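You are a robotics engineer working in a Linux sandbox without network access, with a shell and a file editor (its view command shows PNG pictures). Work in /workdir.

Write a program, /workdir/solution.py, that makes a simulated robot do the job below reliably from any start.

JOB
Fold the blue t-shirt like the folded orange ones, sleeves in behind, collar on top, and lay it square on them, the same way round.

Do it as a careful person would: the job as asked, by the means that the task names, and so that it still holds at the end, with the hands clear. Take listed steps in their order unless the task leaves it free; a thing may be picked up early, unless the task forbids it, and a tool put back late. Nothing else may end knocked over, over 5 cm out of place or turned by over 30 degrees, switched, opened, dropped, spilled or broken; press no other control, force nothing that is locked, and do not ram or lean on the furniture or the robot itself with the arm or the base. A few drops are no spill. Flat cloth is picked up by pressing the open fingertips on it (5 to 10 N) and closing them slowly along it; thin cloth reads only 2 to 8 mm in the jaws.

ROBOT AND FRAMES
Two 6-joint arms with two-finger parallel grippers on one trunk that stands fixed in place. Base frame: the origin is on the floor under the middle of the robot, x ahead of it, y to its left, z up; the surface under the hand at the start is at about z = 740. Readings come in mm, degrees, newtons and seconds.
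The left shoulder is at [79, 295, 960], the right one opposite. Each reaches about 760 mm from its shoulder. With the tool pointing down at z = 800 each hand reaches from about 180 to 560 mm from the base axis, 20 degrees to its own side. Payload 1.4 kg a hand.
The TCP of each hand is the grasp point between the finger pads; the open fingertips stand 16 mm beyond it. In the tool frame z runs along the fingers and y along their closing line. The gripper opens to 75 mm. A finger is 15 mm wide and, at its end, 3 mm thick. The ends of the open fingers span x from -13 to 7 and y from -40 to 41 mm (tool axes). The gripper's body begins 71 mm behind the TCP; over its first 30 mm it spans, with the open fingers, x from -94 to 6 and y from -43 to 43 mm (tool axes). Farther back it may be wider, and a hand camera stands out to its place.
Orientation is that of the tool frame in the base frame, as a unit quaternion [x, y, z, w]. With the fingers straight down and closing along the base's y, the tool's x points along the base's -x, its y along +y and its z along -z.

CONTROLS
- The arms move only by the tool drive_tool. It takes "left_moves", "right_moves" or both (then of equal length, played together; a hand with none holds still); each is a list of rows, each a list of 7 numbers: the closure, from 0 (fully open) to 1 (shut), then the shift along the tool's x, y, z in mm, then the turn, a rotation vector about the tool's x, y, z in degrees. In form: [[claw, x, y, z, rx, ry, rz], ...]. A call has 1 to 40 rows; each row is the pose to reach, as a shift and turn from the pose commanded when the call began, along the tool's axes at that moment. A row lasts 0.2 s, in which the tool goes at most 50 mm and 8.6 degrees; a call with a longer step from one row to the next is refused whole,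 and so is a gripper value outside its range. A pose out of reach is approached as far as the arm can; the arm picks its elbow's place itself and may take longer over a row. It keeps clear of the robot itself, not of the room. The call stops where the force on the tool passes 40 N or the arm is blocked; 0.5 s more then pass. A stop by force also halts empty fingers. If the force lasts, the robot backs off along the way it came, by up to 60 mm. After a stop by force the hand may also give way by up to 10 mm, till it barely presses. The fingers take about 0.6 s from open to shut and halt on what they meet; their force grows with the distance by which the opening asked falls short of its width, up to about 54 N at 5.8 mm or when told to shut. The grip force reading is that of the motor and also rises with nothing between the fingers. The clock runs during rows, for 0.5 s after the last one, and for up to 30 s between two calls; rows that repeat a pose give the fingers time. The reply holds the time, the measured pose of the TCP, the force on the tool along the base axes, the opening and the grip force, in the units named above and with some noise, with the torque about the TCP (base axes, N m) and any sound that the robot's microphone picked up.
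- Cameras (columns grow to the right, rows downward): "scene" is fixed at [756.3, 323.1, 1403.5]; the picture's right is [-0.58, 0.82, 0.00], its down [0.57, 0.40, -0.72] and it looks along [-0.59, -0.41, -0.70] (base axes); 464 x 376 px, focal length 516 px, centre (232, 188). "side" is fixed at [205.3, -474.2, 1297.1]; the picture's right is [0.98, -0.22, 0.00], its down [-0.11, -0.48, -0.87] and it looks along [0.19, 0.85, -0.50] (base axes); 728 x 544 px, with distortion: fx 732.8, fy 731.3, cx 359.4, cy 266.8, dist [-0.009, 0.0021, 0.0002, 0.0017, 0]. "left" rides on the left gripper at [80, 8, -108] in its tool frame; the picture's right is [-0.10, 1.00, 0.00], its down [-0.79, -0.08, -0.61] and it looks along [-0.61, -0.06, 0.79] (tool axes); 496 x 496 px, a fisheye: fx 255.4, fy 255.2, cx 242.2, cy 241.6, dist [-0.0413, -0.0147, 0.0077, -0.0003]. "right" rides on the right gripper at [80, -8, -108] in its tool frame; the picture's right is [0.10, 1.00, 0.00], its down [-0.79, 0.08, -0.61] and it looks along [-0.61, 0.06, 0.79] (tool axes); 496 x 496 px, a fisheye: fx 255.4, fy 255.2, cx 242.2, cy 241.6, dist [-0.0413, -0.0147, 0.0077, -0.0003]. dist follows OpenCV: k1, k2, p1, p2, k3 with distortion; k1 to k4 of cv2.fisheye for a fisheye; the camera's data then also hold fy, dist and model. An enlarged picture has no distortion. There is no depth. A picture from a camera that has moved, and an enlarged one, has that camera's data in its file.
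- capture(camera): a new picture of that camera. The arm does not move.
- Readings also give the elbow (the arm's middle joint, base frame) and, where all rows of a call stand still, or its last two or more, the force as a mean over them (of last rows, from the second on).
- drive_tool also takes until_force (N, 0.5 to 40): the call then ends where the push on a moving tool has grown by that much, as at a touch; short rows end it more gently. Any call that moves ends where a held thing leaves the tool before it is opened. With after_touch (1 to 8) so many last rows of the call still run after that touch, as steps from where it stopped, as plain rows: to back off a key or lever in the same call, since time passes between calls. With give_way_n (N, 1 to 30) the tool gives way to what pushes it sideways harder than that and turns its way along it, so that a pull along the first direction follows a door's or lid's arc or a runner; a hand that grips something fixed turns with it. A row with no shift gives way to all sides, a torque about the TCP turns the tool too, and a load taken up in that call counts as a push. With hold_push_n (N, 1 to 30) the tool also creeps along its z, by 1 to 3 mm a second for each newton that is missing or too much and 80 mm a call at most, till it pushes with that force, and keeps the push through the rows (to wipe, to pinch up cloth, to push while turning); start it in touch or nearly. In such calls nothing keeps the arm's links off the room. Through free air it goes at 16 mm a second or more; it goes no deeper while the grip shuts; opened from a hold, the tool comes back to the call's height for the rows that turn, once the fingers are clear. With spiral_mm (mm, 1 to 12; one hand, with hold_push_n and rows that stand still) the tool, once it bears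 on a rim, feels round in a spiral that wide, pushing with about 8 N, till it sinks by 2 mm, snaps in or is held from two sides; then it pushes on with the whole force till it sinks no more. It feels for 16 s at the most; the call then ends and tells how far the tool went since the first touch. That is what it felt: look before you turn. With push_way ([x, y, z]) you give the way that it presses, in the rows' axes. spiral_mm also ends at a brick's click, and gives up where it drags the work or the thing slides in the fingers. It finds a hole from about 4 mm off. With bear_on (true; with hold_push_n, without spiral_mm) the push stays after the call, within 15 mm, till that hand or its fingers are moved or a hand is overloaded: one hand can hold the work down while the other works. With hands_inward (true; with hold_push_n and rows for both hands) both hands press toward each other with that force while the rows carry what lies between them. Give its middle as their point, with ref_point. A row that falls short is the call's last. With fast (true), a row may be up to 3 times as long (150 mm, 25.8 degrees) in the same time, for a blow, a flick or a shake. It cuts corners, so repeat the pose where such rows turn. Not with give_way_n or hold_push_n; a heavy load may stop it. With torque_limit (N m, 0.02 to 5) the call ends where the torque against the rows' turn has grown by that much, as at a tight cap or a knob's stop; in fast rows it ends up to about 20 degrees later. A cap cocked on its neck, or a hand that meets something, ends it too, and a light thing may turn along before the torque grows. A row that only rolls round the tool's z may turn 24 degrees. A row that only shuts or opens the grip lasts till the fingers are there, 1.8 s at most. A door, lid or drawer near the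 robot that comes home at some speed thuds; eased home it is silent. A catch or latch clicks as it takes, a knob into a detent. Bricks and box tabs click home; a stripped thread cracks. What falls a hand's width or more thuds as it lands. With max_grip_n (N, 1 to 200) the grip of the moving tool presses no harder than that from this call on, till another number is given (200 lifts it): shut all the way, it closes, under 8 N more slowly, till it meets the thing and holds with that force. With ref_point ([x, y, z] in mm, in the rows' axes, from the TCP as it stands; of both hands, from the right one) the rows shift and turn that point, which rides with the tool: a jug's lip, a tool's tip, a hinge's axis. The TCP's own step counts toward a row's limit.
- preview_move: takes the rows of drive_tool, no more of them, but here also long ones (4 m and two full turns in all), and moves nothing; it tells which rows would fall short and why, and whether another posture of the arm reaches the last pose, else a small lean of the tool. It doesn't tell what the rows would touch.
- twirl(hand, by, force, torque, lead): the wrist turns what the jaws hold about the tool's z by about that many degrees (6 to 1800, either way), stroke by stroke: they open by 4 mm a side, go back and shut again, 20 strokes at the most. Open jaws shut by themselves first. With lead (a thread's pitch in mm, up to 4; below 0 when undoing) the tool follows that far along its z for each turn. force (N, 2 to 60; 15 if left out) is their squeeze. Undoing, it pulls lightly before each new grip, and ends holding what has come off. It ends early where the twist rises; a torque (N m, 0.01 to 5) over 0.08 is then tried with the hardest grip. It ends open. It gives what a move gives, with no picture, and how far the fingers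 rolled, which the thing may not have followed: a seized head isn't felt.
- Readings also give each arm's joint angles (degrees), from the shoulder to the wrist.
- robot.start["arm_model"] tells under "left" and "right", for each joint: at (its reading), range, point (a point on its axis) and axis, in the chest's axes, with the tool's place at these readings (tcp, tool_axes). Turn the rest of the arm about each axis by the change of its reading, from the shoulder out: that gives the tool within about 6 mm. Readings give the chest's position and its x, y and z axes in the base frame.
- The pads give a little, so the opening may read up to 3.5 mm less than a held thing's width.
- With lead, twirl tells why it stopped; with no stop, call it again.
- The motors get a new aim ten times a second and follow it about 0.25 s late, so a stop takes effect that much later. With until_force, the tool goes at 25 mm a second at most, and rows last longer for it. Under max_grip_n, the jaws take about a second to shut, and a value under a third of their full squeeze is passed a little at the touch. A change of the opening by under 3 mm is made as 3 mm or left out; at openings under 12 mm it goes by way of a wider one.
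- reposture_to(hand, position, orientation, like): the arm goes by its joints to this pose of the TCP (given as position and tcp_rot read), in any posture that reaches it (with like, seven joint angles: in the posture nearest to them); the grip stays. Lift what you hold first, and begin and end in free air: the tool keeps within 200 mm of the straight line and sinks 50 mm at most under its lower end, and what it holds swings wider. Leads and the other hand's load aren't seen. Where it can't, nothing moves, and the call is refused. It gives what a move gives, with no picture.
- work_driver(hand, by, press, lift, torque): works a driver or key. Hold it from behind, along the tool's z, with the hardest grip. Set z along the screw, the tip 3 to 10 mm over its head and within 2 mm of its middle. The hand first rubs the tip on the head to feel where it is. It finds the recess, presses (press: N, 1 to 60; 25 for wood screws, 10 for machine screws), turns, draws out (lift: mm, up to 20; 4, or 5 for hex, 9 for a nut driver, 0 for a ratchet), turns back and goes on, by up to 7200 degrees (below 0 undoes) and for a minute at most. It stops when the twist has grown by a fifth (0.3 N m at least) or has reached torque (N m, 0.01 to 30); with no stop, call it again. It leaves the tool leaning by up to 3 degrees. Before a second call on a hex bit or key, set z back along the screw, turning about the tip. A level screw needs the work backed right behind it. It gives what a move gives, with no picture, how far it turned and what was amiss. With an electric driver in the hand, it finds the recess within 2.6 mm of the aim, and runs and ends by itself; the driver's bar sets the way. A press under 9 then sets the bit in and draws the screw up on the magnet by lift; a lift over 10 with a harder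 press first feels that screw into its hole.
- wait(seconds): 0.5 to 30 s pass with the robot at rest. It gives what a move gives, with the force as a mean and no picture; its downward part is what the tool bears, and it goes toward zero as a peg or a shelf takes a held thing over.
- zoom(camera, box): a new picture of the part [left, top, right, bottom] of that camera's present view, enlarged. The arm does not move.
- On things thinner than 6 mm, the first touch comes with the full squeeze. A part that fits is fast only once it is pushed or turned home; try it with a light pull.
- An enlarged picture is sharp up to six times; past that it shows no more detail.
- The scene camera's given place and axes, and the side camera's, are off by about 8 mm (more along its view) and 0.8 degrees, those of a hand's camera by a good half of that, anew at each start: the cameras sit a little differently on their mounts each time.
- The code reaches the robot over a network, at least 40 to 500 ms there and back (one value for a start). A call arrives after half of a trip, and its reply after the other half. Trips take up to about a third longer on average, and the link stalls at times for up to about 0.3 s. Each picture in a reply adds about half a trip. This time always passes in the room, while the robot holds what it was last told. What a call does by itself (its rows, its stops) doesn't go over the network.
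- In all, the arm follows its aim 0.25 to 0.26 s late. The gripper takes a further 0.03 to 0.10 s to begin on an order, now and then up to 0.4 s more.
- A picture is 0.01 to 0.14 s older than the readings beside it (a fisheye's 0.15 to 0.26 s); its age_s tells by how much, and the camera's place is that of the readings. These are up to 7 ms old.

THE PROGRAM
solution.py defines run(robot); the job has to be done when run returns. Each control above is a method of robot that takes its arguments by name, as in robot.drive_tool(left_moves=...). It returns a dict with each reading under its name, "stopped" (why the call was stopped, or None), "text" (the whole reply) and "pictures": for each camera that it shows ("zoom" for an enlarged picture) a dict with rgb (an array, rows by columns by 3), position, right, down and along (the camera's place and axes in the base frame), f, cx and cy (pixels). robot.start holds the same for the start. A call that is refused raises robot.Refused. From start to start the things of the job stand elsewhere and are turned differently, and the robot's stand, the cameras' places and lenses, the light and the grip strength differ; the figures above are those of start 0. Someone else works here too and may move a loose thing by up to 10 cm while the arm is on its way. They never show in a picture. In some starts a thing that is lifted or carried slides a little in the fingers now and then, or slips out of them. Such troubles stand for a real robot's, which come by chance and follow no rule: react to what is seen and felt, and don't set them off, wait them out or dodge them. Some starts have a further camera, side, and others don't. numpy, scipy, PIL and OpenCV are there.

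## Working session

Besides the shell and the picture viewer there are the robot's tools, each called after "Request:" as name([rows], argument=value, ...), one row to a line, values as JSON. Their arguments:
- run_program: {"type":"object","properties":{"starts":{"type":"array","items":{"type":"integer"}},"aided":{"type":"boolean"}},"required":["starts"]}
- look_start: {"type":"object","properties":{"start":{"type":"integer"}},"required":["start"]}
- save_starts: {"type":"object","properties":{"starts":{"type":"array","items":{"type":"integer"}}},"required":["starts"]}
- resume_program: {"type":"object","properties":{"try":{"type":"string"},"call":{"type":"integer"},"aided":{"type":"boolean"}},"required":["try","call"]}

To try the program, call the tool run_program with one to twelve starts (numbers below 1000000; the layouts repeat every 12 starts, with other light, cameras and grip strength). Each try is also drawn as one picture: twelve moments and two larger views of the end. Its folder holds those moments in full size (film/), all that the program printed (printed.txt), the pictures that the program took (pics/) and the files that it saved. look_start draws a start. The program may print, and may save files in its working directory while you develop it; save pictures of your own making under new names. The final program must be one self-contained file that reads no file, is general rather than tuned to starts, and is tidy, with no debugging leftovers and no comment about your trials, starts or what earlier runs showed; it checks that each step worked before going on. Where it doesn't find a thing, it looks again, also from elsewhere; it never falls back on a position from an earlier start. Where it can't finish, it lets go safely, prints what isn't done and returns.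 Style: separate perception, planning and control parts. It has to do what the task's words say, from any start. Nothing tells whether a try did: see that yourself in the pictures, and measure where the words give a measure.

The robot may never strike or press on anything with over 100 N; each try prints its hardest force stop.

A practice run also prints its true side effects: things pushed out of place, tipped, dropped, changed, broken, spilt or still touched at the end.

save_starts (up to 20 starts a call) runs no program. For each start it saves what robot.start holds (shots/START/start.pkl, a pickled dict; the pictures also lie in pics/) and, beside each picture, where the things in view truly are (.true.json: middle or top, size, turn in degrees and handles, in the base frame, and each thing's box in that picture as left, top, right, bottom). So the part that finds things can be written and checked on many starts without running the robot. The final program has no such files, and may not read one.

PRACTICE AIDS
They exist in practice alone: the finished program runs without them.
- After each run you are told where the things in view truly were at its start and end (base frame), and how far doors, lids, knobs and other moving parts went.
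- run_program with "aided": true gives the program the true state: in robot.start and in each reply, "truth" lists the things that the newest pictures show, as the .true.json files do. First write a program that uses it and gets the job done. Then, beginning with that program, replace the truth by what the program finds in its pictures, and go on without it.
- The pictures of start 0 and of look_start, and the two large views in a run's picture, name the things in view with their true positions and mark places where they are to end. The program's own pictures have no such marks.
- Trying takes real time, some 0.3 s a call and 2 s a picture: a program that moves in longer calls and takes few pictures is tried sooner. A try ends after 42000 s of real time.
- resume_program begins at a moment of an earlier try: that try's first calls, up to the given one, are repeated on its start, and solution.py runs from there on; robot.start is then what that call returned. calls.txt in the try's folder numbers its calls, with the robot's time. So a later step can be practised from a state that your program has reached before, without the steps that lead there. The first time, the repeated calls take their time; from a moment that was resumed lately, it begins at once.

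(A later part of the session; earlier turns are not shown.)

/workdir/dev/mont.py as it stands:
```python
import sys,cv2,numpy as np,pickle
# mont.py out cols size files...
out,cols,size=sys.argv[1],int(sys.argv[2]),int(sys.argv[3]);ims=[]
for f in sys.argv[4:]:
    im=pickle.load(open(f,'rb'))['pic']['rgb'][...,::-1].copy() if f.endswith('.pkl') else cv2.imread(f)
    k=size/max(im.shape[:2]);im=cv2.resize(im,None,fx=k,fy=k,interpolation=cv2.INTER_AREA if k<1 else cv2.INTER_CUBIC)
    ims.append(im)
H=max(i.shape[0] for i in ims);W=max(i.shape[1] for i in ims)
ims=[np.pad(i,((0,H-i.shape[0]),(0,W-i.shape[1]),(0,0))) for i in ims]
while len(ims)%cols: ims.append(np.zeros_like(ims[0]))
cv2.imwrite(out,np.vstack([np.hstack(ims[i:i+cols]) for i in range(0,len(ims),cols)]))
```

```bash
cd /workdir && cat src/c_survey.py src/c_tshirt.py src/f_pile.py
```

```text
# ======================================================================================
# Perception: garments seen from above
# ======================================================================================

CELL = 2.5
PILE_HEIGHT = 41.0
# Heights above the table between which a garment's edge is widest.
FLAT, FOLDED, PILED, STACKED = (5.0,), (6.0, 14.0), (12.0, 32.0), (PILE_HEIGHT + 6.0, PILE_HEIGHT + 14.0)
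CROWN = 8.0  # by so much its top is higher than that


def resample(loop, step):
    """Points at even steps along a closed outline."""
    loop = np.vstack([loop, loop[:1]])
    length = np.r_[0.0, np.cumsum(norm(np.diff(loop, axis=0)))]
    places = np.linspace(0, length[-1], max(int(length[-1] / step), 8), endpoint=False)
    return np.stack([np.interp(places, length, loop[:, k]) for k in range(2)], 1)


def polygon_area(loop):
    return 0.5 * (left_of(loop) * np.roll(loop, -1, 0)).sum()


class Shape:
    """A patch on a grid that tells how far any point lies outside it; negative inside."""

    def __init__(self, grid, mask):
        self.grid = grid
        self.distance = grid.cell * np.where(mask, 0.5 - ndimage.distance_transform_edt(mask),
                                             ndimage.distance_transform_edt(~mask) - 0.5)

    def outside(self, points):
        cells = self.grid.to_cells(np.reshape(points, (-1, 2)))
        found = ndimage.map_coordinates(self.distance, cells.T[::-1], order=1, mode="nearest")
        return found.reshape(np.shape(points)[:-1])

    def stretch(self, point, way):
        """From where to where the line through `point` runs over the patch; nothing if it misses."""
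        steps = np.arange(-650.0, 650.0)
        inside = steps[self.outside(point + steps[:, None] * way) < 0]
        return inside[[0, -1]] if len(inside) else np.zeros(2)


@dataclass
class Corner:
    """A place where the cloth's outline juts out."""
    tip: np.ndarray
    inward: np.ndarray
    sharpness: float


class Survey:
    """What several pictures together show of the garment of one colour."""

    def __init__(self, pictures, table, colour, heights):
        corners = table.corners()
        self.grid = grid = Grid(np.maximum(corners.min(0) - 60, [-250, -1100]),
                                np.minimum(corners.max(0) + 60, [1100, 1100]), CELL)
        covered, bare, yellow = np.zeros((3, *grid.shape))
        for picture in pictures:
            cloth = colour(picture)
            printed = picture.print_on(cloth)
            cloth = ndimage.binary_fill_holes(shrink(grow(picture.to_blurred_edge(cloth) | printed, 3), 3))
            hidden = grow(shrink((picture.robot() | picture.white()) & ~cloth, 2), 4)
            for height in heights:
                pixels = grid.pixels(picture, TABLE_Z + height)
                covered += sample(cloth, pixels) > 0.5
                bare += sample(~cloth & ~hidden, pixels) > 0.5
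            yellow += sample(printed, grid.pixels(picture, TABLE_Z + heights[-1] + CROWN)) > 0.5
        mask = (covered > 0) & (bare == 0) & (table.outside(grid.points) < (50 if heights == FLAT else 0))
        self._describe(ndimage.binary_fill_holes(largest_patch(grow(shrink(mask, 1), 1))), yellow > 0)
        self.cut_off = (grow(self.mask, 2) & (covered + bare == 0)).sum() > 20

    def _describe(self, mask, yellow):
        self.mask, printed = mask, mask & yellow
        self.area, self.print_area = mask.sum() * CELL ** 2, printed.sum() * CELL ** 2
        self.print_centre = self.grid.points[printed].mean(0) if printed.any() else None
        self.found = self.area > 8000
        if self.found:
            outline = self.grid.to_world(outer_contour(mask))
            outline = resample(ndimage.gaussian_filter1d(outline, 1.0, axis=0, mode="wrap"), 4.0)
            self.outline = outline if polygon_area(outline) > 0 else outline[::-1]
            self.centre = self.grid.points[mask].mean(0)
            self.shape = Shape(self.grid, mask)

    @property
    def face_up(self):
        return self.print_area > 500

    def corners(self, span=10):
        ahead = unit(np.roll(self.outline, -span, 0) - self.outline)
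        behind = unit(self.outline - np.roll(self.outline, span, 0))
        turn = np.degrees(np.arctan2((left_of(behind) * ahead).sum(1), (behind * ahead).sum(1)))
        peaks = (turn > 30) & (turn == ndimage.maximum_filter1d(turn, 2 * span - 3, mode="wrap"))
        return [Corner(self.outline[i], unit(ahead[i] - behind[i]), turn[i]) for i in np.nonzero(peaks)[0]]

    def box(self, up):
        """The rectangle that follows the outline most closely, its length running toward `up`."""
        rough = Rectangle.around(self.outline).facing(up)
        x = least_squares(lambda x: Rectangle(x[:2], *x[2:]).outside(self.outline),
                          np.r_[rough.centre, rough.angle, rough.length - 5, rough.width - 5],
                          loss="soft_l1", f_scale=3.0).x
        return Rectangle(x[:2], *x[2:])

    def frame(self, up):
        """That rectangle, drawn out to the tips of the collar."""
        box = self.box(up)
        low, high = -box.length / 2, box.local(self.outline)[:, 0].max()
        return Rectangle(box.point((low + high) / 2, 0), box.angle, high - low, box.width)

    def bounds(self, box):
        """How far the outline reaches in the axes of the box: backward and to the right, then ahead and to the left."""
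        return np.percentile(box.local(self.outline), [1, 99], axis=0)


# The shirt spread out, in its own axes: u runs across it, v from the hem to the collar.
HEM_CORNER, ARMPIT, CUFF, SLEEVE_TIP = (170.0, 0.0), (177.0, 278.0), (219.0, 286.0), (262.0, 368.0)
SHOULDER, COLLAR_SIDE, NAPE, PRINT = (186.0, 427.0), (55.0, 478.0), (18.0, 464.0), (0.0, 307.0)
HALF_SHIRT = np.array([HEM_CORNER, ARMPIT, CUFF, SLEEVE_TIP, SHOULDER, COLLAR_SIDE, NAPE])
SHIRT = np.vstack([HALF_SHIRT, HALF_SHIRT[::-1] * [-1, 1]])
PRINT_AREA = 6700.0
SHIRT_MIDDLE = np.array([0.0, 240.0])


def filled(grid, *polygons):
    image = np.zeros(grid.shape, np.uint8)
    for polygon in polygons:
        cv2.fillPoly(image, [np.round(grid.to_cells(polygon) * 16).astype(np.int32)], 1, shift=4)
    return image > 0


@dataclass
class Spread:
    """The shirt lying flat, its middle at `origin` and its collar toward `angle`."""
    origin: np.ndarray
    angle: float
    score: float = 0.0

    @property
    def up(self):
        return heading(self.angle)

    @property
    def across(self):
        return -left_of(self.up)

    def on_table(self, own):
        return self.origin + (np.asarray(own, float) - SHIRT_MIDDLE) @ np.array([self.across, self.up])

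    def own(self, points):
        return SHIRT_MIDDLE + (points - self.origin) @ np.array([self.across, self.up]).T


@dataclass
class Laid:
    """How the shirt was last laid down: where the hands let go, how thick it was in them, and which way it trails."""
    ends: np.ndarray
    thicknesses: np.ndarray
    trail: np.ndarray

    @property
    def gap(self):
        return norm(self.ends[0] - self.ends[1])

    def depth(self, points):
        return (points - self.ends[0]) @ self.trail


SHIRT_GRID = Grid((-600, -400), (600, 900), CELL)


def fit_spread(survey, laid):
    """The flat shirt that covers the cloth and shares the most of its outline. Where the cloth was held, its outline
    tells little; where it hung lowest, nothing can be turned in."""
    def trust(points):
        return np.clip(laid.depth(points) / 90, 0.3, 1) if laid else np.ones(points.shape[:-1])

    shirt = Shape(SHIRT_GRID, filled(SHIRT_GRID, SHIRT))
    rim, outline = resample(SHIRT, 10.0), survey.outline[::3]
    field, stamp = Grid(survey.centre - 560, survey.centre + 560, 8.0), Grid((-340, -340), (348, 348), 8.0)
    distance = survey.shape.outside(field.points)
    near = (trust(field.points) * np.exp(-(distance / 12) ** 2)).astype(np.float32)
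    edge = (abs(distance) < 4).astype(np.float32)
    guesses = []
    for angle in range(0, 360, 5):
        beyond = shirt.outside(Spread(np.zeros(2), angle).own(stamp.points))
        gain = cv2.matchTemplate(near, (abs(beyond) < 4).astype(np.float32), cv2.TM_CCORR)
        loss = cv2.matchTemplate(edge, np.clip(beyond / 20 - 0.5, 0, 1.5).astype(np.float32), cv2.TM_CCORR)
        _, score, _, cell = cv2.minMaxLoc(gain - loss)
        guesses.append(Spread(field.to_world(cell) + 340, angle, score))
    scores = np.array([guess.score for guess in guesses])
    peaks = [g for g, top in zip(guesses, ndimage.maximum_filter1d(scores, 5, mode="wrap")) if g.score == top]

    def misses(x, weights):
        spread = Spread(x[:2], x[2])
        return weights * survey.shape.outside(spread.on_table(rim)), np.maximum(shirt.outside(spread.own(outline)), 0)

    fits = []
    for guess in sorted(peaks, key=lambda guess: -guess.score)[:10]:
        x = least_squares(lambda x: np.concatenate(misses(x, trust(guess.on_table(rim)) > 0.6)), np.r_[guess.origin, guess.angle],
                          loss="arctan", f_scale=9.0, x_scale=[4, 4, 1], max_nfev=20).x
        spread = Spread(x[:2], x[2])
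        off_rim, uncovered = misses(x, 1.0)
        spread.score = (10.0 * trust(spread.on_table(rim)) @ np.exp(-(off_rim / 9) ** 2)
                        - 12.0 * np.clip(uncovered / 20 - 0.5, 0, 1.5).sum())
        if laid:
            spread.score -= 2.0 * max(laid.depth(spread.on_table(SHIRT)).max() - laid.depth(outline).max() - 45, 0)
        if survey.print_area > 2000:
            spread.score -= 6.0 * np.clip(norm(spread.on_table(PRINT) - survey.print_centre) - 25, 0, 80)
        fits.append(spread)
    return max(fits, key=lambda spread: spread.score)


def top_edge(u):
    return np.interp(abs(u), *np.array([NAPE, COLLAR_SIDE, SHOULDER, SLEEVE_TIP]).T)


class Lie:
    """How the shirt lies: the flat shirt that fits it best, and where the cloth falls short of that."""

    def __init__(self, survey, laid):
        self.survey, self.spread = survey, fit_spread(survey, laid)
        self.known = self.spread.score + survey.area / 400 > 660

    def miss(self, own):
        """How far these points of the flat shirt lie outside the cloth."""
        return self.survey.shape.outside(self.spread.on_table(own))

    def line(self, hem, top):
        """Where the line from u = `hem` on the hem to u = `top` on the top edge truly ends, and how far off."""
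        ends = self.spread.on_table([(hem, 0.0), (top, top_edge(top))])
        way = unit(ends[1] - ends[0])
        found = ends[0] + self.survey.shape.stretch(ends[0], way)[:, None] * way
        return found, norm(found - ends)

    def wing(self, side):
        """The share of the sleeve and flank on this side that lies spread out."""
        wing = SHIRT_GRID.points[filled(SHIRT_GRID, SHIRT) & (side * SHIRT_GRID.points[..., 0] > 115)]
        return np.mean(self.miss(wing[::7]) < 5)

    def panel_flaw(self, low, high):
        """By how much the hem or the top edge is out of place between u = `low` and u = `high`."""
        u = np.linspace(low, high, 25)
        return max(np.percentile(abs(self.miss(np.c_[u, v])), 90) for v in (0 * u, top_edge(u)))


def strip_flaw(survey, strip):
    """How far the shirt with both sides folded in is from being straight and even; one is as much as will do."""
    widths = np.array([np.ptp(survey.shape.stretch(strip.point(share * strip.length, 0), left_of(strip.along)))
                       for share in (-0.42, 0.0, 0.4)])
    return max(abs(strip.length - 467) / 38, *abs(widths - [198, 186, 190]) / [28, 16, 28],
               strip.outside(survey.outline).max() / 24, abs(strip.local(survey.print_centre)[1]) / 25)


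def packet_flaw(survey, packet, pile):
    """Likewise for the folded shirt: its size against the pile's, what juts out or is missing, and its print's place."""
    size = np.ptp(survey.bounds(packet), axis=0)
    return max(*abs(size - [pile.length, pile.width]) / 22, packet.outside(survey.outline).max() / 15,
               (1 - survey.area / size.prod()) / 0.15, *abs(packet.local(survey.print_centre) - [-52, 0]) / 25)


def stack_flaw(survey, pile):
    """Likewise for how the folded shirt's edges lie to those of the pile."""
    return abs(survey.bounds(pile) - np.outer([-0.5, 0.5], [pile.length, pile.width])).max() / 21


# ======================================================================================
# Planning: pushing the pile to where both hands reach over it, and back
# ======================================================================================

FINGER_FACE, SHOVE_LAG = 7.0, 12.0  # from the fingertips' middle to their flat side; how far they trail when pushing
FRICTION_RADII = np.array([75.0, 115.0])  # between which the pile's friction on the table acts
TIP_STROKE = 110.0  # how far a single tip may push before the next look


def cheapest(costs, extra, limit=200):
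    """The index at which the costs, with an `extra` cost that is dear to reckon, are least, and that total."""
    best = (int(np.argmin(costs)), np.inf)
    for index in np.argsort(costs)[:limit]:
        if costs[index] >= best[1]:
            break
        best = min(best, (index, costs[index] + extra(index)), key=lambda found: found[1])
    return best


def overhang(table, points, margin=10.0):
    return (np.maximum(table.outside(points) + margin, 0) / 50) ** 2


def crowding(boxes, other, margin=25.0):
    corners = other.corners().reshape(4, *[1] * np.ndim(boxes.angle), 2)
    gap = np.minimum(other.outside(boxes.corners()).min(0), boxes.outside(corners).min(0))
    return (np.maximum(margin - np.minimum(gap, other.outside(boxes.centre)), 0) / 16) ** 2


def misplacement(boxes, home):
    """One where the boxes are as far from home as they may be left."""
    return np.hypot(norm(boxes.centre - home.centre) / 28, wrap(boxes.angle - home.angle) / 17)


def leading_with(box, turn):
    """The box as it is moved: its length runs toward the edge that lies `turn` (quarter turns, in degrees) from its top."""
    sides = (box.width, box.length) if turn % 180 else (box.length, box.width)
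    return Rectangle(box.centre, box.angle + turn, *sides)


def shoved(box, drift, bend, run):
    """Where a box gets to on an arc that sets off `drift` beside its length and curves by `bend` radians a mm."""
    turn = np.degrees(bend * run)
    chord = run * np.sinc(turn / 360)
    return replace(box, centre=box.centre + chord[..., None] * heading(box.angle + drift + turn / 2), angle=box.angle + turn)


def push_offsets(box, drift, bend):
    """Between which places, left of its rear side's middle, a push has to act for the box to follow that arc."""
    return -np.multiply.outer(FRICTION_RADII ** 2, bend) - box.length / 2 * np.sin(np.radians(drift))


@dataclass(frozen=True)
class Pusher:
    """A way to push: with both fingers, which steer, or with a single leaning tip, which reaches farther."""
    hand: str
    width: float
    tilt: float
    lean: float
    cost: float

    def poses(self, places, ways):
        yaws = natural_yaw(self.hand, places, ways + 180)
        off = outward(self.hand, places) - yaws
        if self.lean:
            yaws = yaws + np.sign(off) * np.clip(abs(off) - 105, 0, 35)
        return np.stack(np.broadcast_arrays(*np.moveaxis(at_height(places, 0.0), -1, 0), yaws, self.tilt,
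                                            self.lean * np.sign(off)), -1)

    @functools.lru_cache(None)
    def reach(self, calibration):
        return Reach(Space(calibration), self.hand, lambda places, ways: [self.poses(places, ways)])


PUSHERS = [Pusher(hand, *kind) for hand in HANDS for kind in
           ((OPENING, -14, 0, 0.0), (OPENING, -8, 0, 0.4), (0, -12, 10, 1.0), (0, -12, 22, 1.5), (0, -12, 33, 3.0))]


@dataclass
class Shove:
    """A push on the side of the pile that `turn` leads away from, `offset` left of its middle."""
    pile: Rectangle
    turn: float
    pusher: Pusher
    offset: float
    drift: float
    bend: float
    run: float

    def _after(self, run):
        return shoved(leading_with(self.pile, self.turn), self.drift, self.bend, run)

    @property
    def stroke(self):
        return self.run / np.ceil(self.run / TIP_STROKE) if self.pusher.lean else self.run

    @property
    def goal(self):
        return leading_with(self._after(self.run), -self.turn)

    @property
    def end(self):
        return leading_with(self._after(self.stroke), -self.turn)

    @property
    def poses(self):
        boxes = self._after(np.linspace(0, self.stroke + SHOVE_LAG, int(self.stroke / 40) + 2))
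        return self.pusher.poses(boxes.point(-boxes.length / 2 - FINGER_FACE, self.offset), boxes.angle)


class PileMover:
    """Finds a short series of pushes that leaves the pile well placed."""

    DRIFT, BEND, RUN = np.meshgrid(np.arange(-18.0, 19, 6), np.linspace(-1 / 180, 1 / 180, 15), np.arange(0.0, 620, 15))

    def __init__(self, calibration):
        self.calibration = calibration

    def _efforts(self, pile, turn, garment):
        """Where each arc takes the pile and what it costs, and a function that gives the shove along one of them."""
        boxes = shoved(leading_with(pile, turn), self.DRIFT, self.BEND, self.RUN)
        acts = push_offsets(boxes, self.DRIFT[..., :1], self.BEND[..., :1])
        ways = [(pusher, acts.mean(0) + shift) for pusher in PUSHERS for shift in ((0,) if pusher.lean else (-22, 0, 22))]
        costs = np.full((len(ways), *self.RUN.shape), np.inf)
        for cost, (pusher, offset) in zip(costs, ways):
            reach, first = pusher.reach(self.calibration), boxes.pick(np.s_[:, :, :1])
            landing = first.point(-boxes.length / 2 - FINGER_FACE - RUN_UP, offset[..., None])
            start = reach.cost(landing, first.angle) + (100 * (garment.outside(landing) < 45) if garment else 0)
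            start += 100 * (abs(offset) > boxes.width / 2 - 25 - pusher.width / 2)
            if start.min() < 1.5:
                room = np.maximum(reach.cost(boxes.point(-boxes.length / 2, offset[..., None]), boxes.angle), start)
                room = np.maximum.accumulate(room, -1)
                steering = 0.3 * self.RUN / TIP_STROKE if pusher.lean else (((acts - offset) / 30) ** 4).max(0)
                cost[:] = np.where(room < 1.5, room + pusher.cost + steering, np.inf)
        trouble = 20 * overhang(self.calibration.table, boxes.corners(), 0).sum(0) + (crowding(boxes, garment) if garment else 0)
        efforts = (costs.min(0) + np.maximum.accumulate(trouble, -1) - trouble[..., :1] + np.where(self.RUN, 0.7, np.inf)
                   + self.RUN / 300 + (self.DRIFT / 20) ** 2 + (self.BEND * 200) ** 2)

        def shove(index):
            arc = np.unravel_index(index, self.RUN.shape)
            pusher, offset = ways[costs[(slice(None), *arc)].argmin()]
            return Shove(pile, turn, pusher, offset[arc[:2]][0], self.DRIFT[arc], self.BEND[arc], self.RUN[arc])

        ends = leading_with(boxes, -turn)
        return replace(ends, centre=ends.centre.reshape(-1, 2), angle=ends.angle.ravel()), efforts.ravel(), shove

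    def plan(self, pile, goal_cost, garment=None, depth=2, extra=lambda end: 0.0):
        """The least cost of pushes and of where they leave the pile, with an `extra` cost of that place; and the pushes."""
        series = [(goal_cost(pile).item(), 0.0, pile, [])]
        front = series[:]
        for _ in range(depth):
            front = sorted((longer for old in front for longer in self._extended(*old[1:], goal_cost, garment, 200 // len(front))),
                           key=lambda found: found[0])
            series, front = series + front, front[:1] + front[1::len(front) // 24 + 1]
        index, cost = cheapest(np.array([found[0] for found in series]), lambda i: extra(series[i][2]), 150)
        return cost, series[index][3]

    def _extended(self, spent, pile, shoves, goal_cost, garment, count):
        """The best ways to go on with one more push on each side, no two of which end alike."""
        for turn in (90, -90, 0, 180):
            ends, efforts, shove = self._efforts(pile, turn, garment)
            arcs = np.nonzero(efforts < 12)[0]
            totals = spent + efforts[arcs] + goal_cost(ends.pick(arcs))
            order = np.argsort(totals)
            cells = np.round(np.c_[ends.centre[arcs] / 25, ends.angle[arcs] / 8])[order]
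            for k in order[np.sort(np.unique(cells, axis=0, return_index=True)[1])[:count]]:
                yield totals[k], spent + efforts[arcs[k]], ends.pick(arcs[k]), shoves + [shove(arcs[k])]

    def homing(self, pile, home, garment=None, depth=2):
        return self.plan(pile, lambda piles: 2.5 * misplacement(piles, home) ** 2, garment, depth)
```

```bash
cd /workdir && cat dev/trial.py dev/exp_t.py dev/dry2.py dev/geo.py dev/short.py solution.py; cat dev/exp_m1.py | head -60
```

```text
"""dev wrapper: runs the job with logs, drawings and saved states"""
from dbg import *
import sol
from sol import *
from kit import mine
def mosaic(pictures,centre,z,half=380,cell=1.5):
    g=Grid(centre-half,centre+half,cell);best=np.full(g.shape,-1e9);im=np.zeros((*g.shape,3),np.float32)
    for p in pictures:
        px=g.pixels(p,z);ok=sample(~grow(shrink(p.robot(),2),4),px)>.9
        w=np.where(ok,-norm(g.points-p.position[:2])*(1 if p.fisheye is not None else .3),-1e8);u=w>best;im[u]=sample(p.rgb,px)[u];best[u]=w[u]
    im=np.clip(im*1.25,0,255).astype(np.uint8)[...,::-1].transpose(1,0,2)[::-1,::-1].copy()
    return im,lambda P:np.round(g.shape[0]-1-g.to_cells(np.asarray(P)[...,:2])[...,::-1]).astype(np.int32)
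def slim(p): return dict(hand=p.hand,joints=p.joints,rgb=p.rgb,cx=p.centre[0],cy=p.centre[1],f=p.focal[0],fy=p.focal[1],dist=p.fisheye,model='fisheye' if p.fisheye is not None else '',position=p.position,axes=p.axes)
def fat(d):
    p=Picture(d['hand'],d,d['joints']);p.position,p.axes=d['position'],d['axes'];return p
def f0(x): return np.round(x).astype(int).tolist()
def rect(r): return f'c{f0(r.centre)} a{r.angle:.1f} L{r.length:.0f} W{r.width:.0f}'
class View:
    "the newest top view, drawn on as plans are made"
    im=None
    @classmethod
    def save(c):
        if c.im is not None: cv2.imwrite(c.name,c.im)
    @classmethod
    def poly(c,P,col=(0,0,255),closed=True):
        if c.im is not None: cv2.polylines(c.im,[c.T(P)],closed,col,1);c.save()
    @classmethod
    def mark(c,p,t='',col=(0,255,0)):
        if c.im is not None: q=tuple(c.T(p).tolist());cv2.circle(c.im,q,3,col,-1);cv2.putText(c.im,t,(q[0]+5,q[1]-3),0,.45,col,1);c.save()
    @classmethod
    def text(c,t):
        if c.im is not None: c.line+=16;cv2.putText(c.im,t,(4,c.line),0,.5,(0,0,0),3);cv2.putText(c.im,t,(4,c.line),0,.5,(255,255,255),1);c.save()
_Survey=sol.Survey
class Survey(_Survey):
    def __init__(s,pictures,*a): super().__init__(pictures,*a);s.pictures=pictures
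sol.Survey=Survey
def wrapfn(owner,name,after):
    old=getattr(owner,name)
    def new(*a,**k): t=time.time();r=old(*a,**k);after(r,*a,**k);return r
    setattr(owner,name,new)
def said(*a): log('>>',*a)
def _lie(r,s,survey,laid):
    said('lie score',round(s.spread.score),'origin',f0(s.spread.origin),'angle',round(s.spread.angle),'wings',round(s.wing(1),2),round(s.wing(-1),2),'face',survey.face_up);View.poly(s.spread.on_table(SHIRT));View.text(f'fit {s.spread.score:.0f}')
wrapfn(sol.Lie,'__init__',_lie)
def _spreading(r,s,lie,holds,start):
    if not r: return said('NO HOLD')
    h,poses,lay,col=r;said('HOLD',h.kind,round(h.cost,1),'rank',[id(x) for x in holds].index(id(h)),'gap',round(norm(h.spots[0]-h.spots[1])),'slack',h.slack,'lay',f0(lay.span.middle),lay.span.angle,round(lay.travel),round(lay.cost,1),col,'| first',[(x.kind,round(float(x.cost),1)) for x in holds[:5]]);View.text(f'{h.kind} {h.cost:.1f} {col or ""} {lay.travel:.0f}')
wrapfn(sol.Planner,'spreading',_spreading)
wrapfn(sol.Planner,'packet_lay',lambda r,*a:said('packet lay',f0(r.span.middle),r.span.angle,round(r.travel),round(r.cost,1),f0(r.span.yaws)))

wrapfn(_Survey,'box',lambda r,s,up:(said('box',rect(r),'ragged',round(r.outside(s.outline).max()),round(r.outside(s.outline).min())),View.poly(r.corners(),(0,255,255)),View.text(rect(r))))
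wrapfn(_Survey,'frame',lambda r,s,up:said('frame',rect(r)))
wrapfn(sol.Planner,'pile_lay',lambda r,*a:said('pile lay',f0(r[0].span.middle),round(float(r[0].span.angle)),round(r[0].span.gap),round(r[1])))
def prof(S,B): return [round(np.ptp(S.shape.stretch(B.point(a*B.length,0),left_of(B.along)))) for a in(-.42,-.2,0,.2,.38)]
def _flaw(name):
    def f(r,S,B,*a): said(name,round(float(r),2),'w',prof(S,B),'bounds',f0(S.bounds(B)),'out',round(B.outside(S.outline).max()),'fill',round(S.area/np.ptp(S.bounds(B),axis=0).prod(),2),'print',f0(B.local(S.print_centre)));View.text(f'{name} {r:.2f}')
    wrapfn(sol,name,f)
for n in('strip_flaw','packet_flaw','stack_flaw'): _flaw(n)
class Trial(Job):
    def __init__(s,robot):
        super().__init__(robot);s.robot=robot;s.k=0;s.step='start'
    def survey(s,poses,colour,heights):
        S=super().survey(poses,colour,heights);s.k+=1;b=blue(s.robot.truth);tag=f'{s.k:02d}_{s.step}_{colour.__name__}'
        pickle.dump(dict(pictures=[slim(p) for p in S.pictures],table=s.calibration.table,heights=heights,truth=s.robot.truth,pile=s.space.pile,laid=s.laid,yaw=bearing(mine(s.calibration,[1,0,0])),call=s.robot.n),open(f'look_{tag}.pkl','wb'))
        small=heights!=FLAT and s.step!='halve'
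        View.im,View.T=mosaic(S.pictures,S.centre if S.found else np.array([450,0.]),TABLE_Z+heights[-1],*((200,.8) if small else (375,1.5)));View.name=f'top_{tag}.png';View.line=0;View.text(f's{start_no()} {tag}')
        if S.found: View.poly(S.outline,(255,255,255))
        if colour is Picture.blue:
            if s.space.pile: View.poly(s.space.pile.corners(),(0,128,255))
            if b and 'own_corners' in b:
                for p,n in zip(b['own_corners']+[b['neck']],['H0','H1','S0','S1','N']): View.mark(mine(s.calibration,p),n,(0,255,255))
        said('LOOK',tag,'area',int(S.area),'print',int(S.print_area),'cut',S.cut_off,'centre',f0(S.centre) if S.found else None,{k:v for k,v in (b or {}).items() if k in('lies_open','top_z')+(() if heights==FLAT else('corners',))})
        if heights not in(FLAT,FOLDED): said('truth',[(t['name'][:8],f0(mine(s.calibration,t['centre'])),t.get('yaw'),t.get('tilt')) for t in s.robot.seen if 'shirt' in t['name']])
        return S
    def pinch(s,poses,*a):
        for h,p in poses.items(): View.mark(p,h[0].upper())
        try: super().pinch(poses,*a)
        finally: said('pinch',*[(h[0],f0(p[[0,1,3,4]]),'err',f0((s.arms.pose(h)-p)[:3]),s.arms.opening(h)) for h,p in poses.items()])
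    def pull_taut(s,span,height): r=super().pull_taut(span,height);said('taut',round(span.gap),'->',round(r));return r
    def tow(s,t):
        said('tow',t.hand,[(f0(p),round(h),round(float(w))) for p,h,w in t.stops]);View.poly(np.array([p for p,_,_ in t.stops]),(0,255,0),False);super().tow(t)
    def shove(s,t):
        said('shove',t.pusher,'from',rect(s.space.pile),'to',rect(t.end),'goal',rect(t.goal),f0(t.poses[0]),f0(t.poses[-1]));View.poly(t.poses,(0,255,0),False);super().shove(t)
    def look_at_pile(s,*a): super().look_at_pile(*a);said('pile',rect(s.space.pile))
    def set_down(s): said('SET DOWN',traceback.format_exc(limit=-2));super().set_down()
    def store(s,name):
        d={k:v for k,v in s.__dict__.items() if k not in('arms','robot','planner','space','store')};d.update(aims=s.arms.aims,row=s.arms.row,pile=s.space.pile,next=name)
        pickle.dump(d,open(f'state_{s.robot.n:03d}_{name}.pkl','wb'))
def stepper(name):
    def step(s,*a):
        if not a or name=='spread': s.store(name)
        s.step=name;said('STEP',name,'call',s.robot.n,'t',s.arms.reply['time_s']);return getattr(Job,name)(s,*a)
    step.__name__=name;setattr(Trial,name,step)
for n in ('fetch','spread','tuck','halve','stack','inspect','restore'): stepper(n)
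class Timeout(BaseException): pass
def trial(robot,state=None,limit=7200,cls=None):
    robot=Spy(robot)
    if state: robot.start={**robot.start,'pictures':pickle.load(open('/workdir/shots/0/start.pkl','rb'))['pictures']}
    job=(cls or Trial)(robot);sol.print=lambda *a:said('PRINT',*a);t0=time.time();store=job.store
    def timed(name):
        store(name)
        if time.time()-t0>limit and name in('spread','fetch'): raise Timeout
    job.store=timed
    try:
        if state:
            d=pickle.load(open(f'/workdir/runs/{state}.pkl','rb'));job.calibration=job.arms.calibration=job.space.calibration=d.pop('calibration')
            job.arms.aims,job.arms.row,job.space.pile,first=(d.pop(k) for k in('aims','row','pile','next'));job.__dict__.update(d);job.laid=job.laid if hasattr(job.laid,'ends') else None;job.planner=Planner(job.space);robot.n=int(state.split('state_')[1][:3])
            job.go_on(getattr(job,first))
        else: job.do()
        said('DONE',job.undone,job.pile_astray)
    except Timeout: said('TIMEOUT')
    except Exception: said('FAILED',traceback.format_exc())
    said('END',robot.truth);print(open('log.txt').read().count('STEP'),'steps',[l for l in open('log.txt') if l.startswith('>> ') and l[3:7] in('DONE','TIME','FAIL')])
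_rows=sol.Route.rows
def rows(s):
    try: return _rows(s)
    except Unreachable:
        least,P=s._bend();m=s.space.margins(P);m[~np.array(s.slack).any((1,2))]=9;k,j=np.unravel_index(m.argmin(),m.shape)
        t=f"NO ROOM point {k}/{len(P)} {[h+n for h in 'LR' for n in ('1','2','3','4','5','6','body','below')][j] if j<16 else 'arms'} {least:.1f} {f0(P[k])} from {f0(P[0])} to {f0(P[-1])}"
        (said if 'runs' in os.getcwd() else print)(t);raise
sol.Route.rows=rows
from exp_m1 import *
def show(s,tag): said('POSE',tag,[f0(s.arms.pose(h)) for h in HANDS],[s.arms.opening(h) for h in HANDS],round(norm(s.arms.pose('left')[:3]-s.arms.pose('right')[:3])))
def body(s,snap):
    survey=s.look_at_shirt(FOLDED);strip=survey.frame(survey.print_centre-survey.centre)
    waist=cross_section(survey,strip,strip.length/2-FOLDED_LENGTH*min(strip.length/462,1));said('waist',waist.gap)
    poses,lay=s.planner.halving(waist.moved(wider=-72),strip.width+15,s.arms.row);lay.span.toe=30.
    s.pinch(poses,NARROW)
    with s.arms.route() as r: add_lift(r,HALF_HANG-10,TAUT,lay.span.toe)
    show(s,'lift')
    with s.arms.route() as r: add_carry(r,lay.span.moved(lay.travel),HALF_HANG+40,BRISK)
    show(s,'hang');snap(s,'hang',at_height(lay.span.moved(lay.travel).middle,130))
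    with s.arms.route() as r: add_lay(r,lay.span,lay.travel,HALF_HANG,15)
    s.whereabouts=lay.span.moved(HALF_HANG/2).middle;s.step='stack';S=s.look_at_shirt(FOLDED);p=S.frame(heading(lay.span.angle));sol.packet_flaw(S,p,s.space.pile);snap(s,'laid',at_height(S.centre,10))
class T(M1):
    def halve(s): s.step='halve';body(s,snap);s.store('stack')
if __name__=='__main__':
    import dry2,trial;said=trial.said=print
    J=dry2.Dry2('029_start35/state_137_halve','031_start35/look_10_halve_blue');J.box=replace(J.box,width=200);body(J,lambda *a:0)
"""dry run of the end game from a saved strip"""
import sys;sys.path.insert(0,'/workdir/dev')
from dry import *
import trial
class Dry2(Job):
    def __init__(s,state,look):
        d=pickle.load(open(f'/workdir/runs/{state}.pkl','rb'));s.fake=Fake(0);s.fake.verbose=False;s.fake.p=dict(zip(HANDS,d['aims']));s.fake.start.update(s.fake.reply())
        s.calibration=d['calibration'];s.arms=Arms(s.fake,s.calibration);s.space=s.arms.space;s.space.pile=d['pile'];s.arms.row=d['row'];s.planner=Planner(s.space);s.laid=s.pile_home=s.stacked=None;s.steps=s.lays=s.rounds=0;s.space.pile=replace(s.space.pile,length=244,width=213);s.shapes=[];s.marks=[];s.whereabouts=d['whereabouts']
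        s.fake.reply0=s.fake.reply;s.fake.reply=lambda:{**s.fake.reply0(),**{h+'_grip_width':5. if s.closed[h] else 60. for h in HANDS}};s.closed={h:False for h in HANDS}
        dr=s.fake.drive_tool
        def drive(**kw):
            for h in HANDS: s.closed[h]=kw[h+'_moves'][-1][0]>.95
            return dr(**kw)
        s.fake.drive_tool=drive
        L=pickle.load(open(f'/workdir/runs/{look}.pkl','rb'));S=Survey([trial.fat(p) for p in L['pictures']],L['table'],Picture.blue,FOLDED);s.box=replace(S.box(S.print_centre-S.centre),length=470,width=188);print('strip',trial.rect(s.box))
        P=s.planner;pl=Planner.packet_lay
        def packet_lay(*a): s.pl=r=pl(*a);print('   packet',r.span.middle,r.span.angle,r.travel,round(r.cost,1),np.array(r.span.yaws));return r
        Planner.packet_lay=packet_lay
    def look_at_pile(s,p): s.go(s.overlook(p));s.planner=Planner(s.space)
    def go(s,poses):
        with s.arms.route() as r: r.move({h:poses.get(h,survey_pose(h,s.whereabouts)) for h in HANDS},QUICK)
    def look_at_shirt(s,heights=FLAT):
        if heights==STACKED: s.box=s.space.pile
        s.go(s.overlook(s.whereabouts) if heights==STACKED else {});P=s.box.corners();s.shapes.append(P)
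        return synth2(P,s.box.point(s.box.length/2-170,0))
    def spread(s,survey=None): print('   REJECTED');raise SystemExit
    def pinch(s,poses,*a):
        s.marks+=[p[:2] for p in poses.values()];print('      pinch',*[np.round(p[[0,1,3,4]]) for p in poses.values()]);super().pinch(poses,*a)
    def halve(s):
        r=super().halve()
        if r==s.stack: s.box=Rectangle(s.pl.span.moved(FOLDED_LENGTH/2-GRIP).middle,s.pl.span.angle,241,210)
        return r
    def shove(s,t): print('   shove',t.pusher,trial.rect(t.end));super().shove(t)
    def tow(s,t):
        super().tow(t);(a,_,w0),(b,_,w1)=t.stops[0],t.stops[-1];R=rot_z(w1-w0)[:2,:2];s.box=replace(s.box,centre=b+R@(s.box.centre-a),angle=s.box.angle+w1-w0)
        print('   tow',t.hand,a,round(w0),'->',b,round(w1));s.marks+=[p for p,_,_ in t.stops]
    def set_down(s): print('   SET DOWN');traceback.print_exc(limit=-4);raise SystemExit
if __name__=='__main__':
    import glob
    st=sys.argv[1];last=lambda p:sorted(glob.glob(f'/workdir/runs/{st}/{p}'))[0][14:-4]
    t=time.time();J=Dry2(last('state_*halve*'),last('look_*halve*'))
    try: J.go_on(J.halve)
    except SystemExit: pass
    print('  time',round(time.time()-t),'sim',round(J.fake.t))
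"geometry of layouts: reach of both arms on the table"
import sys;sys.path.insert(0,'/workdir/dev')
from looks import *
import trial;trial.said=lambda *a:0
ST={4:'032_start40/state_032_spread',5:'032_start41/state_028_spread',8:'018_start32/state_028_spread'}
def planner(state):
    d=pickle.load(open(f'/workdir/runs/{state}.pkl','rb'));sp=Space(d['calibration'],replace(d['pile'],length=244,width=215));return Planner(sp),d
class Map:
    def __init__(s,P,k=.5):
        s.k=k;g=Grid((-150,-800),(850,800),1/k);pts=g.points.reshape(-1,2);im=np.full((len(pts),3),255,np.uint8);on=P.table.outside(pts)<0;im[on]=(215,230,235)
        for c,h in zip((0,2),HANDS):
            r=P.reach(h,0);o=outward(h,pts);im[(r.cost(pts,o)<.8)&on,c]-=50;im[(r.cost(pts,o+90,o-90)<.8)&on,c]-=50
        im[(pts[:,0]<163)&(abs(pts[:,1])<437)]=150
        s.im=im.reshape(*g.shape,3).transpose(1,0,2)[::-1,::-1].copy()
        for x in range(0,801,100): s.poly([(x,-800),(x,800)],(200,200,200));s.text((x,790),x)
        for y in range(-800,801,100): s.poly([(-150,y),(850,y)],(200,200,200));s.text((-140,y),y)
        s.box(P.space.pile,(0,128,255))
    def Q(s,p): p=np.asarray(p,float)[...,:2];return np.round(np.stack([800-p[...,1],850-p[...,0]],-1)*s.k).astype(np.int32)
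    def poly(s,p,c,w=1): cv2.polylines(s.im,[s.Q(p)],True,c,w)
    def text(s,p,t,c=(0,0,0)): cv2.putText(s.im,str(t),tuple(s.Q(p).tolist()),0,.4,c,1)
    def box(s,b,c,w=2): s.poly(b.corners(),c,w);s.poly([b.centre,b.point(b.length/2,0)],c,w)
if __name__=='__main__':
    I=[]
    for n,st in ST.items():
        P,d=planner(st);m=Map(P,.42);h=P.home;m.poly([h.span.place(x) for x in HANDS],(255,0,0),2);m.text(d['whereabouts'],'heap');print(n,rect(P.table),h,rect(P.space.pile),P.stacking_cost(P.space.pile));m.box(P.berth,(0,0,255),1);I.append(m.im)
    cv2.imwrite('/tmp/m.png',np.hstack(I))
"one line per step: short.py run starts..."
import sys,re
for st in sys.argv[2:]:
    print('==',st);line=''
    for l in open(f'/workdir/runs/{sys.argv[1]}_start{st}/log.txt'):
        if not l.startswith('>> '): continue
        l=l[3:].strip();w=l.split()
        if w[0]=='STEP':
            if line: print(line)
            line=f'{w[3]} {w[1]}'
        elif w[0]=='LOOK' and 'blue' in w[1]: line+=f' #{w[1][:2]}'
        elif w[0]=='lie' and ' fit' not in line: line+=f' fit{w[2]}{"U" if w[-1]=="True" else "d"}'
        elif w[0]=='HOLD': line+=f' {w[1][:4]} {w[2]} r{w[4]} g{w[6]} '+re.search(r'\] \S+ (-?\d+)',l).group(1)
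        elif w[0]=='pinch': line+=' P'+'/'.join(re.findall(r'\], ([\d.]+)\)',l))
        elif w[0]=='taut': line+=f' ->{w[-1]}'
        elif w[0].endswith('_flaw'): line+=f' {w[0][:-5]} {w[1]} '+re.search(r'w (\[.*?\])',l).group(1).replace(', ',' ')+' '+l[l.index('out'):]
        elif w[0]=='PRINT': line+=' !'+' '.join(w[1:])[:70]
        elif w[0] in('tow','shove','DONE','TIMEOUT','FAILED','NO'): line+=' '+' '.join(w[:1 if w[0] in('tow','shove') else 6])
    print(line)
import sys
sys.path.insert(0,'/workdir/dev')
def run(robot):
    import trial, exp_t
    trial.trial(robot,state='029_start35/state_137_halve',limit=1,cls=exp_t.T)
from trial import *
def snap(job,tag,at,half=190):
    ims=[]
    for cam in('scene','side'):
        if cam not in job.fixed:
            try: job.fixed[cam]=job.robot.r.capture(camera=cam)['pictures'][cam];job.robot.n+=1
            except Exception: job.fixed[cam]=None
        d=job.fixed[cam]
        if d is None: continue
        l=np.array([d[k] for k in('right','down','along')])@(np.array(at)-d['position']);c=l[:2]/l[2]*d['f']+[d['cx'],d['cy']];H,W=d['rgb'].shape[:2];h=min(half/l[2]*d['f'],H/2-1);c=np.clip(c,h,[W-1-h,H-1-h])
        r=job.robot.r.zoom(camera=cam,box=[int(v) for v in(*(c-h),*(c+h))]);job.robot.n+=1;ims.append(cv2.resize(np.asarray(r['pictures']['zoom']['rgb'])[...,::-1],(400,400)))
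        b=blue(r.get('truth'))
    cv2.imwrite(f'snap_{job.robot.n}_{tag}.png',np.hstack(ims))
    if b: P=np.array(b['own_corners']);said('SNAP',tag,'HH',round(norm(P[0]-P[1])),'SS',round(norm(P[2]-P[3])),b['own_corners'],b['neck'])
class M1(Trial):
    fixed={}
    def set_down(s): raise Timeout
    def halve(s):
        s.store('halve');s.step='halve';survey=s.look_at_shirt(FOLDED);strip=survey.box(survey.print_centre-survey.centre)
        middle=strip.point(strip.local(survey.outline)[:,0].max()-FOLDED_LENGTH,0);across=left_of(strip.along);e=survey.shape.stretch(middle,across);said('waist',e[1]-e[0]);e=e.mean()+np.array([-66,66])
        poses,lay=s.planner.halving(Span.between(*(middle+e[::-1,None]*across)),strip.width+15,s.arms.row);held=Span.held_by(poses)
        s.pinch(poses,NARROW)
        with s.arms.route() as r: add_carry(r,lay.span.moved(lay.travel,-6),HALF_HANG+40,BRISK,HALF_HANG-10)
        said('held',[s.arms.opening(h) for h in HANDS],norm(s.arms.pose('left')[:3]-s.arms.pose('right')[:3]))
        snap(s,'hang',at_height(lay.span.moved(lay.travel).middle,130))
        with s.arms.route() as r: add_lay(r,lay.span,lay.travel,HALF_HANG,15)
        s.whereabouts=lay.span.moved(HALF_HANG/2).middle;s.store('stack');s.step='stack';S=s.look_at_shirt(FOLDED);S.frame(S.centre-S.print_centre);snap(s,'laid',at_height(S.centre,10))
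```

```bash
cd /workdir && ls runs | tail -20; grep '^>> ' runs/034_start35/log.txt | cut -c1-330; ls runs/034_start35; for s in 60 61 62 63 66 67 69 70 71 49 51; do echo == $s; grep -A12 'STEP halve' runs/033_start$s/log.txt | grep -E '>> (strip_flaw|packet lay|pinch|tow|frame)' | cut -c1-220|head -8; done
```

```text
032_start41
032_start42
032_start43
032_start46
032_start48
032_start57
032_start59
033_start49
033_start51
033_start60
033_start61
033_start62
033_start63
033_start64
033_start66
033_start67
033_start69
033_start70
033_start71
034_start35
>> LOOK 10_halve_blue area 92443 print 6625 cut False centre [420, 128] {'corners': [[346.0, -107.0, 753.0], [520.0, -128.0, 742.0], [538.0, 361.0, 743.0], [306.0, 341.0, 747.0]], 'top_z': 765.0, 'lies_open': 0.55}
>> box c[419, 122] a-86.1 L454 W199 ragged 12 -11
>> frame c[420, 117] a-86.1 L464 W199
>> waist 199.0
>> packet lay [320, 280] 10.0 238 0.8 [80, 100]
>> pinch ('l', [482, 130, -6, 0], 'err', [0, 0, -1], 7.6) ('r', [355, 122, 14, 45], 'err', [-1, 3, 3], 4.6)
>> POSE lift [[482, 130, 940, -6, 4, -20], [352, 120, 938, 14, 75, 0]] [4.2, 4.6] 130
>> POSE hang [[542, 385, 994, 89, -29, -28], [562, 257, 995, 109, 33, -70]] [4.0, 4.2] 130
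>> SNAP hang HH 96 SS 34 [[549.0, 347.0, 784.0], [577.0, 255.0, 783.0], [552.0, 275.0, 854.0], [570.0, 301.0, 842.0]] [592.0, 327.0, 788.0]
>> LOOK 11_stack_blue area 48587 print 7350 cut False centre [408, 302] {'corners': [[328.0, 180.0, 765.0], [543.0, 217.0, 758.0], [501.0, 442.0, 756.0], [297.0, 376.0, 761.0]], 'top_z': 776.0, 'lies_open': 0.3}
>> box c[405, 301] a12.7 L229 W211 ragged 11 -14
>> frame c[410, 302] a12.7 L240 W211
>> packet_flaw 1.13 w [194, 201, 217, 220, 222] bounds [[-123, -110], [118, 115]] out 11 fill 0.89 print [-37, 9]
>> SNAP laid HH 92 SS 32 [[514.0, 355.0, 745.0], [523.0, 263.0, 746.0], [469.0, 269.0, 745.0], [485.0, 296.0, 750.0]] [538.0, 339.0, 742.0]
>> DONE the blue shirt is not folded False
>> END [{'name': 'blue t-shirt', 'centre': [419.0, 300.0, 755.0], 'corners': [[328.0, 180.0, 765.0], [543.0, 217.0, 758.0], [501.0, 442.0, 756.0], [297.0, 376.0, 761.0]], 'top_z': 776.0, 'own_corners': [[514.0, 355.0, 745.0], [523.0, 263.0, 746.0], [469.0, 269.0, 745.0], [485.0, 296.0, 750.0]], 'lies_open': 0.3, 'neck': [538.0, 
calls.pkl
calls.txt
film
film.png
log.txt
look_10_halve_blue.pkl
look_11_stack_blue.pkl
pics
printed.txt
shot_140_left.pkl
shot_141_right.pkl
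shot_142_left_z.pkl
shot_143_right_z.pkl
shot_158_left.pkl
shot_159_right.pkl
shot_160_left_z.pkl
shot_161_right_z.pkl
snap_153_hang.png
snap_163_laid.png
solution.py
state_163_stack.pkl
top_10_halve_blue.png
top_11_stack_blue.png
== 60
>> frame c[444, 101] a69.6 L457 W192
>> strip_flaw 0.38 w [200, 199, 192, 188, 191] bounds [[-233, -102], [227, 100]] out 7 fill 0.94 print [71, -4]
>> packet lay [320, 260] 15.0 238 0.9 [-110, -60]
>> pinch ('l', [381, 113, -40, 45], 'err', [2, -4, 4], 5.4) ('r', [500, 69, 10, 30], 'err', [-3, 6, 0], 7.2)
== 61
>> frame c[440, 39] a64.8 L459 W186
>> strip_flaw 0.39 w [200, 187, 181, 182, 195] bounds [[-234, -101], [228, 101]] out 9 fill 0.92 print [74, -6]
>> packet lay [340, 260] 5.0 238 1.0 [-100, 80]
>> pinch ('l', [382, 55, -35, 45], 'err', [1, -2, 4], 7.6) ('r', [488, 5, 145, 5], 'err', [-2, 2, 0], 3.2)
== 62
>> frame c[446, 34] a-72.9 L459 W195
>> strip_flaw 0.96 w [203, 191, 192, 193, 206] bounds [[-232, -103], [226, 102]] out 6 fill 0.94 print [75, -24]
>> packet lay [360, 260] 10.0 238 0.8 [-60, 110]
>> pinch ('l', [505, 62, -133, 5], 'err', [-2, 1, -3], 6.3) ('r', [381, 24, 37, 40], 'err', [5, 2, 7], 3.2)
== 63
== 66
>> frame c[425, 2] a79.4 L469 W188
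>> strip_flaw 0.37 w [205, 192, 182, 180, 192] bounds [[-240, -103], [231, 100]] out 9 fill 0.91 print [60, -8]
>> packet lay [360, 240] 5.0 238 0.9 [-110, 60]
>> pinch ('l', [367, 7, -31, 40], 'err', [9, 2, 7], 7.7) ('r', [486, -15, 139, 15], 'err', [-2, -3, 0], 6.0)
== 67
>> frame c[420, 3] a-78.3 L467 W194
>> strip_flaw 0.57 w [214, 196, 194, 195, 198] bounds [[-238, -107], [231, 106]] out 11 fill 0.9 print [64, 12]
>> packet lay [360, 280] 5.0 238 0.8 [-70, 110]
>> pinch ('l', [483, 23, -148, 0], 'err', [-2, 1, 3], 7.6) ('r', [354, -4, 32, 45], 'err', [5, -4, 5], 8.2)
== 69
>> frame c[430, 44] a-79.7 L459 W182
>> strip_flaw 0.56 w [198, 189, 177, 182, 182] bounds [[-233, -100], [226, 100]] out 10 fill 0.91 print [70, -6]
>> packet lay [380, 160] 5.0 238 0.9 [-60, 100]
>> pinch ('l', [484, 64, -140, 5], 'err', [-3, 2, -1], 5.1) ('r', [374, 44, 20, 45], 'err', [1, 5, 6], 7.8)
== 70
>> frame c[417, 236] a-90.6 L470 W186
>> strip_flaw 0.43 w [195, 194, 184, 181, 191] bounds [[-238, -104], [231, 99]] out 10 fill 0.91 print [75, 3]
>> packet lay [320, 220] 20.0 238 0.9 [80, 110]
>> pinch ('l', [481, 241, -11, 0], 'err', [-197, 19, 367], 40.4) ('r', [361, 243, 19, 45], 'err', [-114, -415, 366], 39.9)
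>> frame c[416, 237] a-90.4 L469 W186
>> strip_flaw 0.48 w [197, 194, 183, 184, 189] bounds [[-238, -103], [232, 99]] out 11 fill 0.92 print [75, 3]
>> packet lay [320, 220] 20.0 238 0.9 [80, 110]
>> pinch ('l', [478, 243, -10, 0], 'err', [-193, 23, 367], 75.0) ('r', [358, 244, 20, 45], 'err', [-110, -417, 366], 74.8)
== 71
>> frame c[411, 107] a-80.5 L461 W185
>> strip_flaw 0.83 w [202, 184, 181, 185, 189] bounds [[-234, -101], [229, 100]] out 10 fill 0.92 print [69, 21]
>> packet lay [320, 260] 10.0 238 0.9 [-60, 90]
>> pinch ('l', [469, 127, -141, 0], 'err', [-1, 3, 0], 5.4) ('r', [352, 108, 9, 35], 'err', [1, -1, 6], 5.1)
== 49
>> frame c[462, 28] a-73.1 L466 W180
>> strip_flaw 1.38 w [202, 186, 164, 164, 177] bounds [[-236, -111], [229, 95]] out 23 fill 0.85 print [73, 20]
>> frame c[316, 124] a-87.4 L391 W139
>> strip_flaw 4.5 w [116, 154, 146, 131, 67] bounds [[-204, -79], [194, 78]] out 11 fill 0.78 print [46, 14]
== 51
```

```bash
cd /workdir && python3 dev/mont.py /tmp/m.png 3 500 runs/034_start35/snap_153_hang.png runs/034_start35/snap_163_laid.png runs/034_start35/top_11_stack_blue.png; ls start0/pics
```

```text
000_left.json
000_left.png
000_right.json
000_right.png
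000_scene.json
000_scene.png
000_side.json
000_side.png
```

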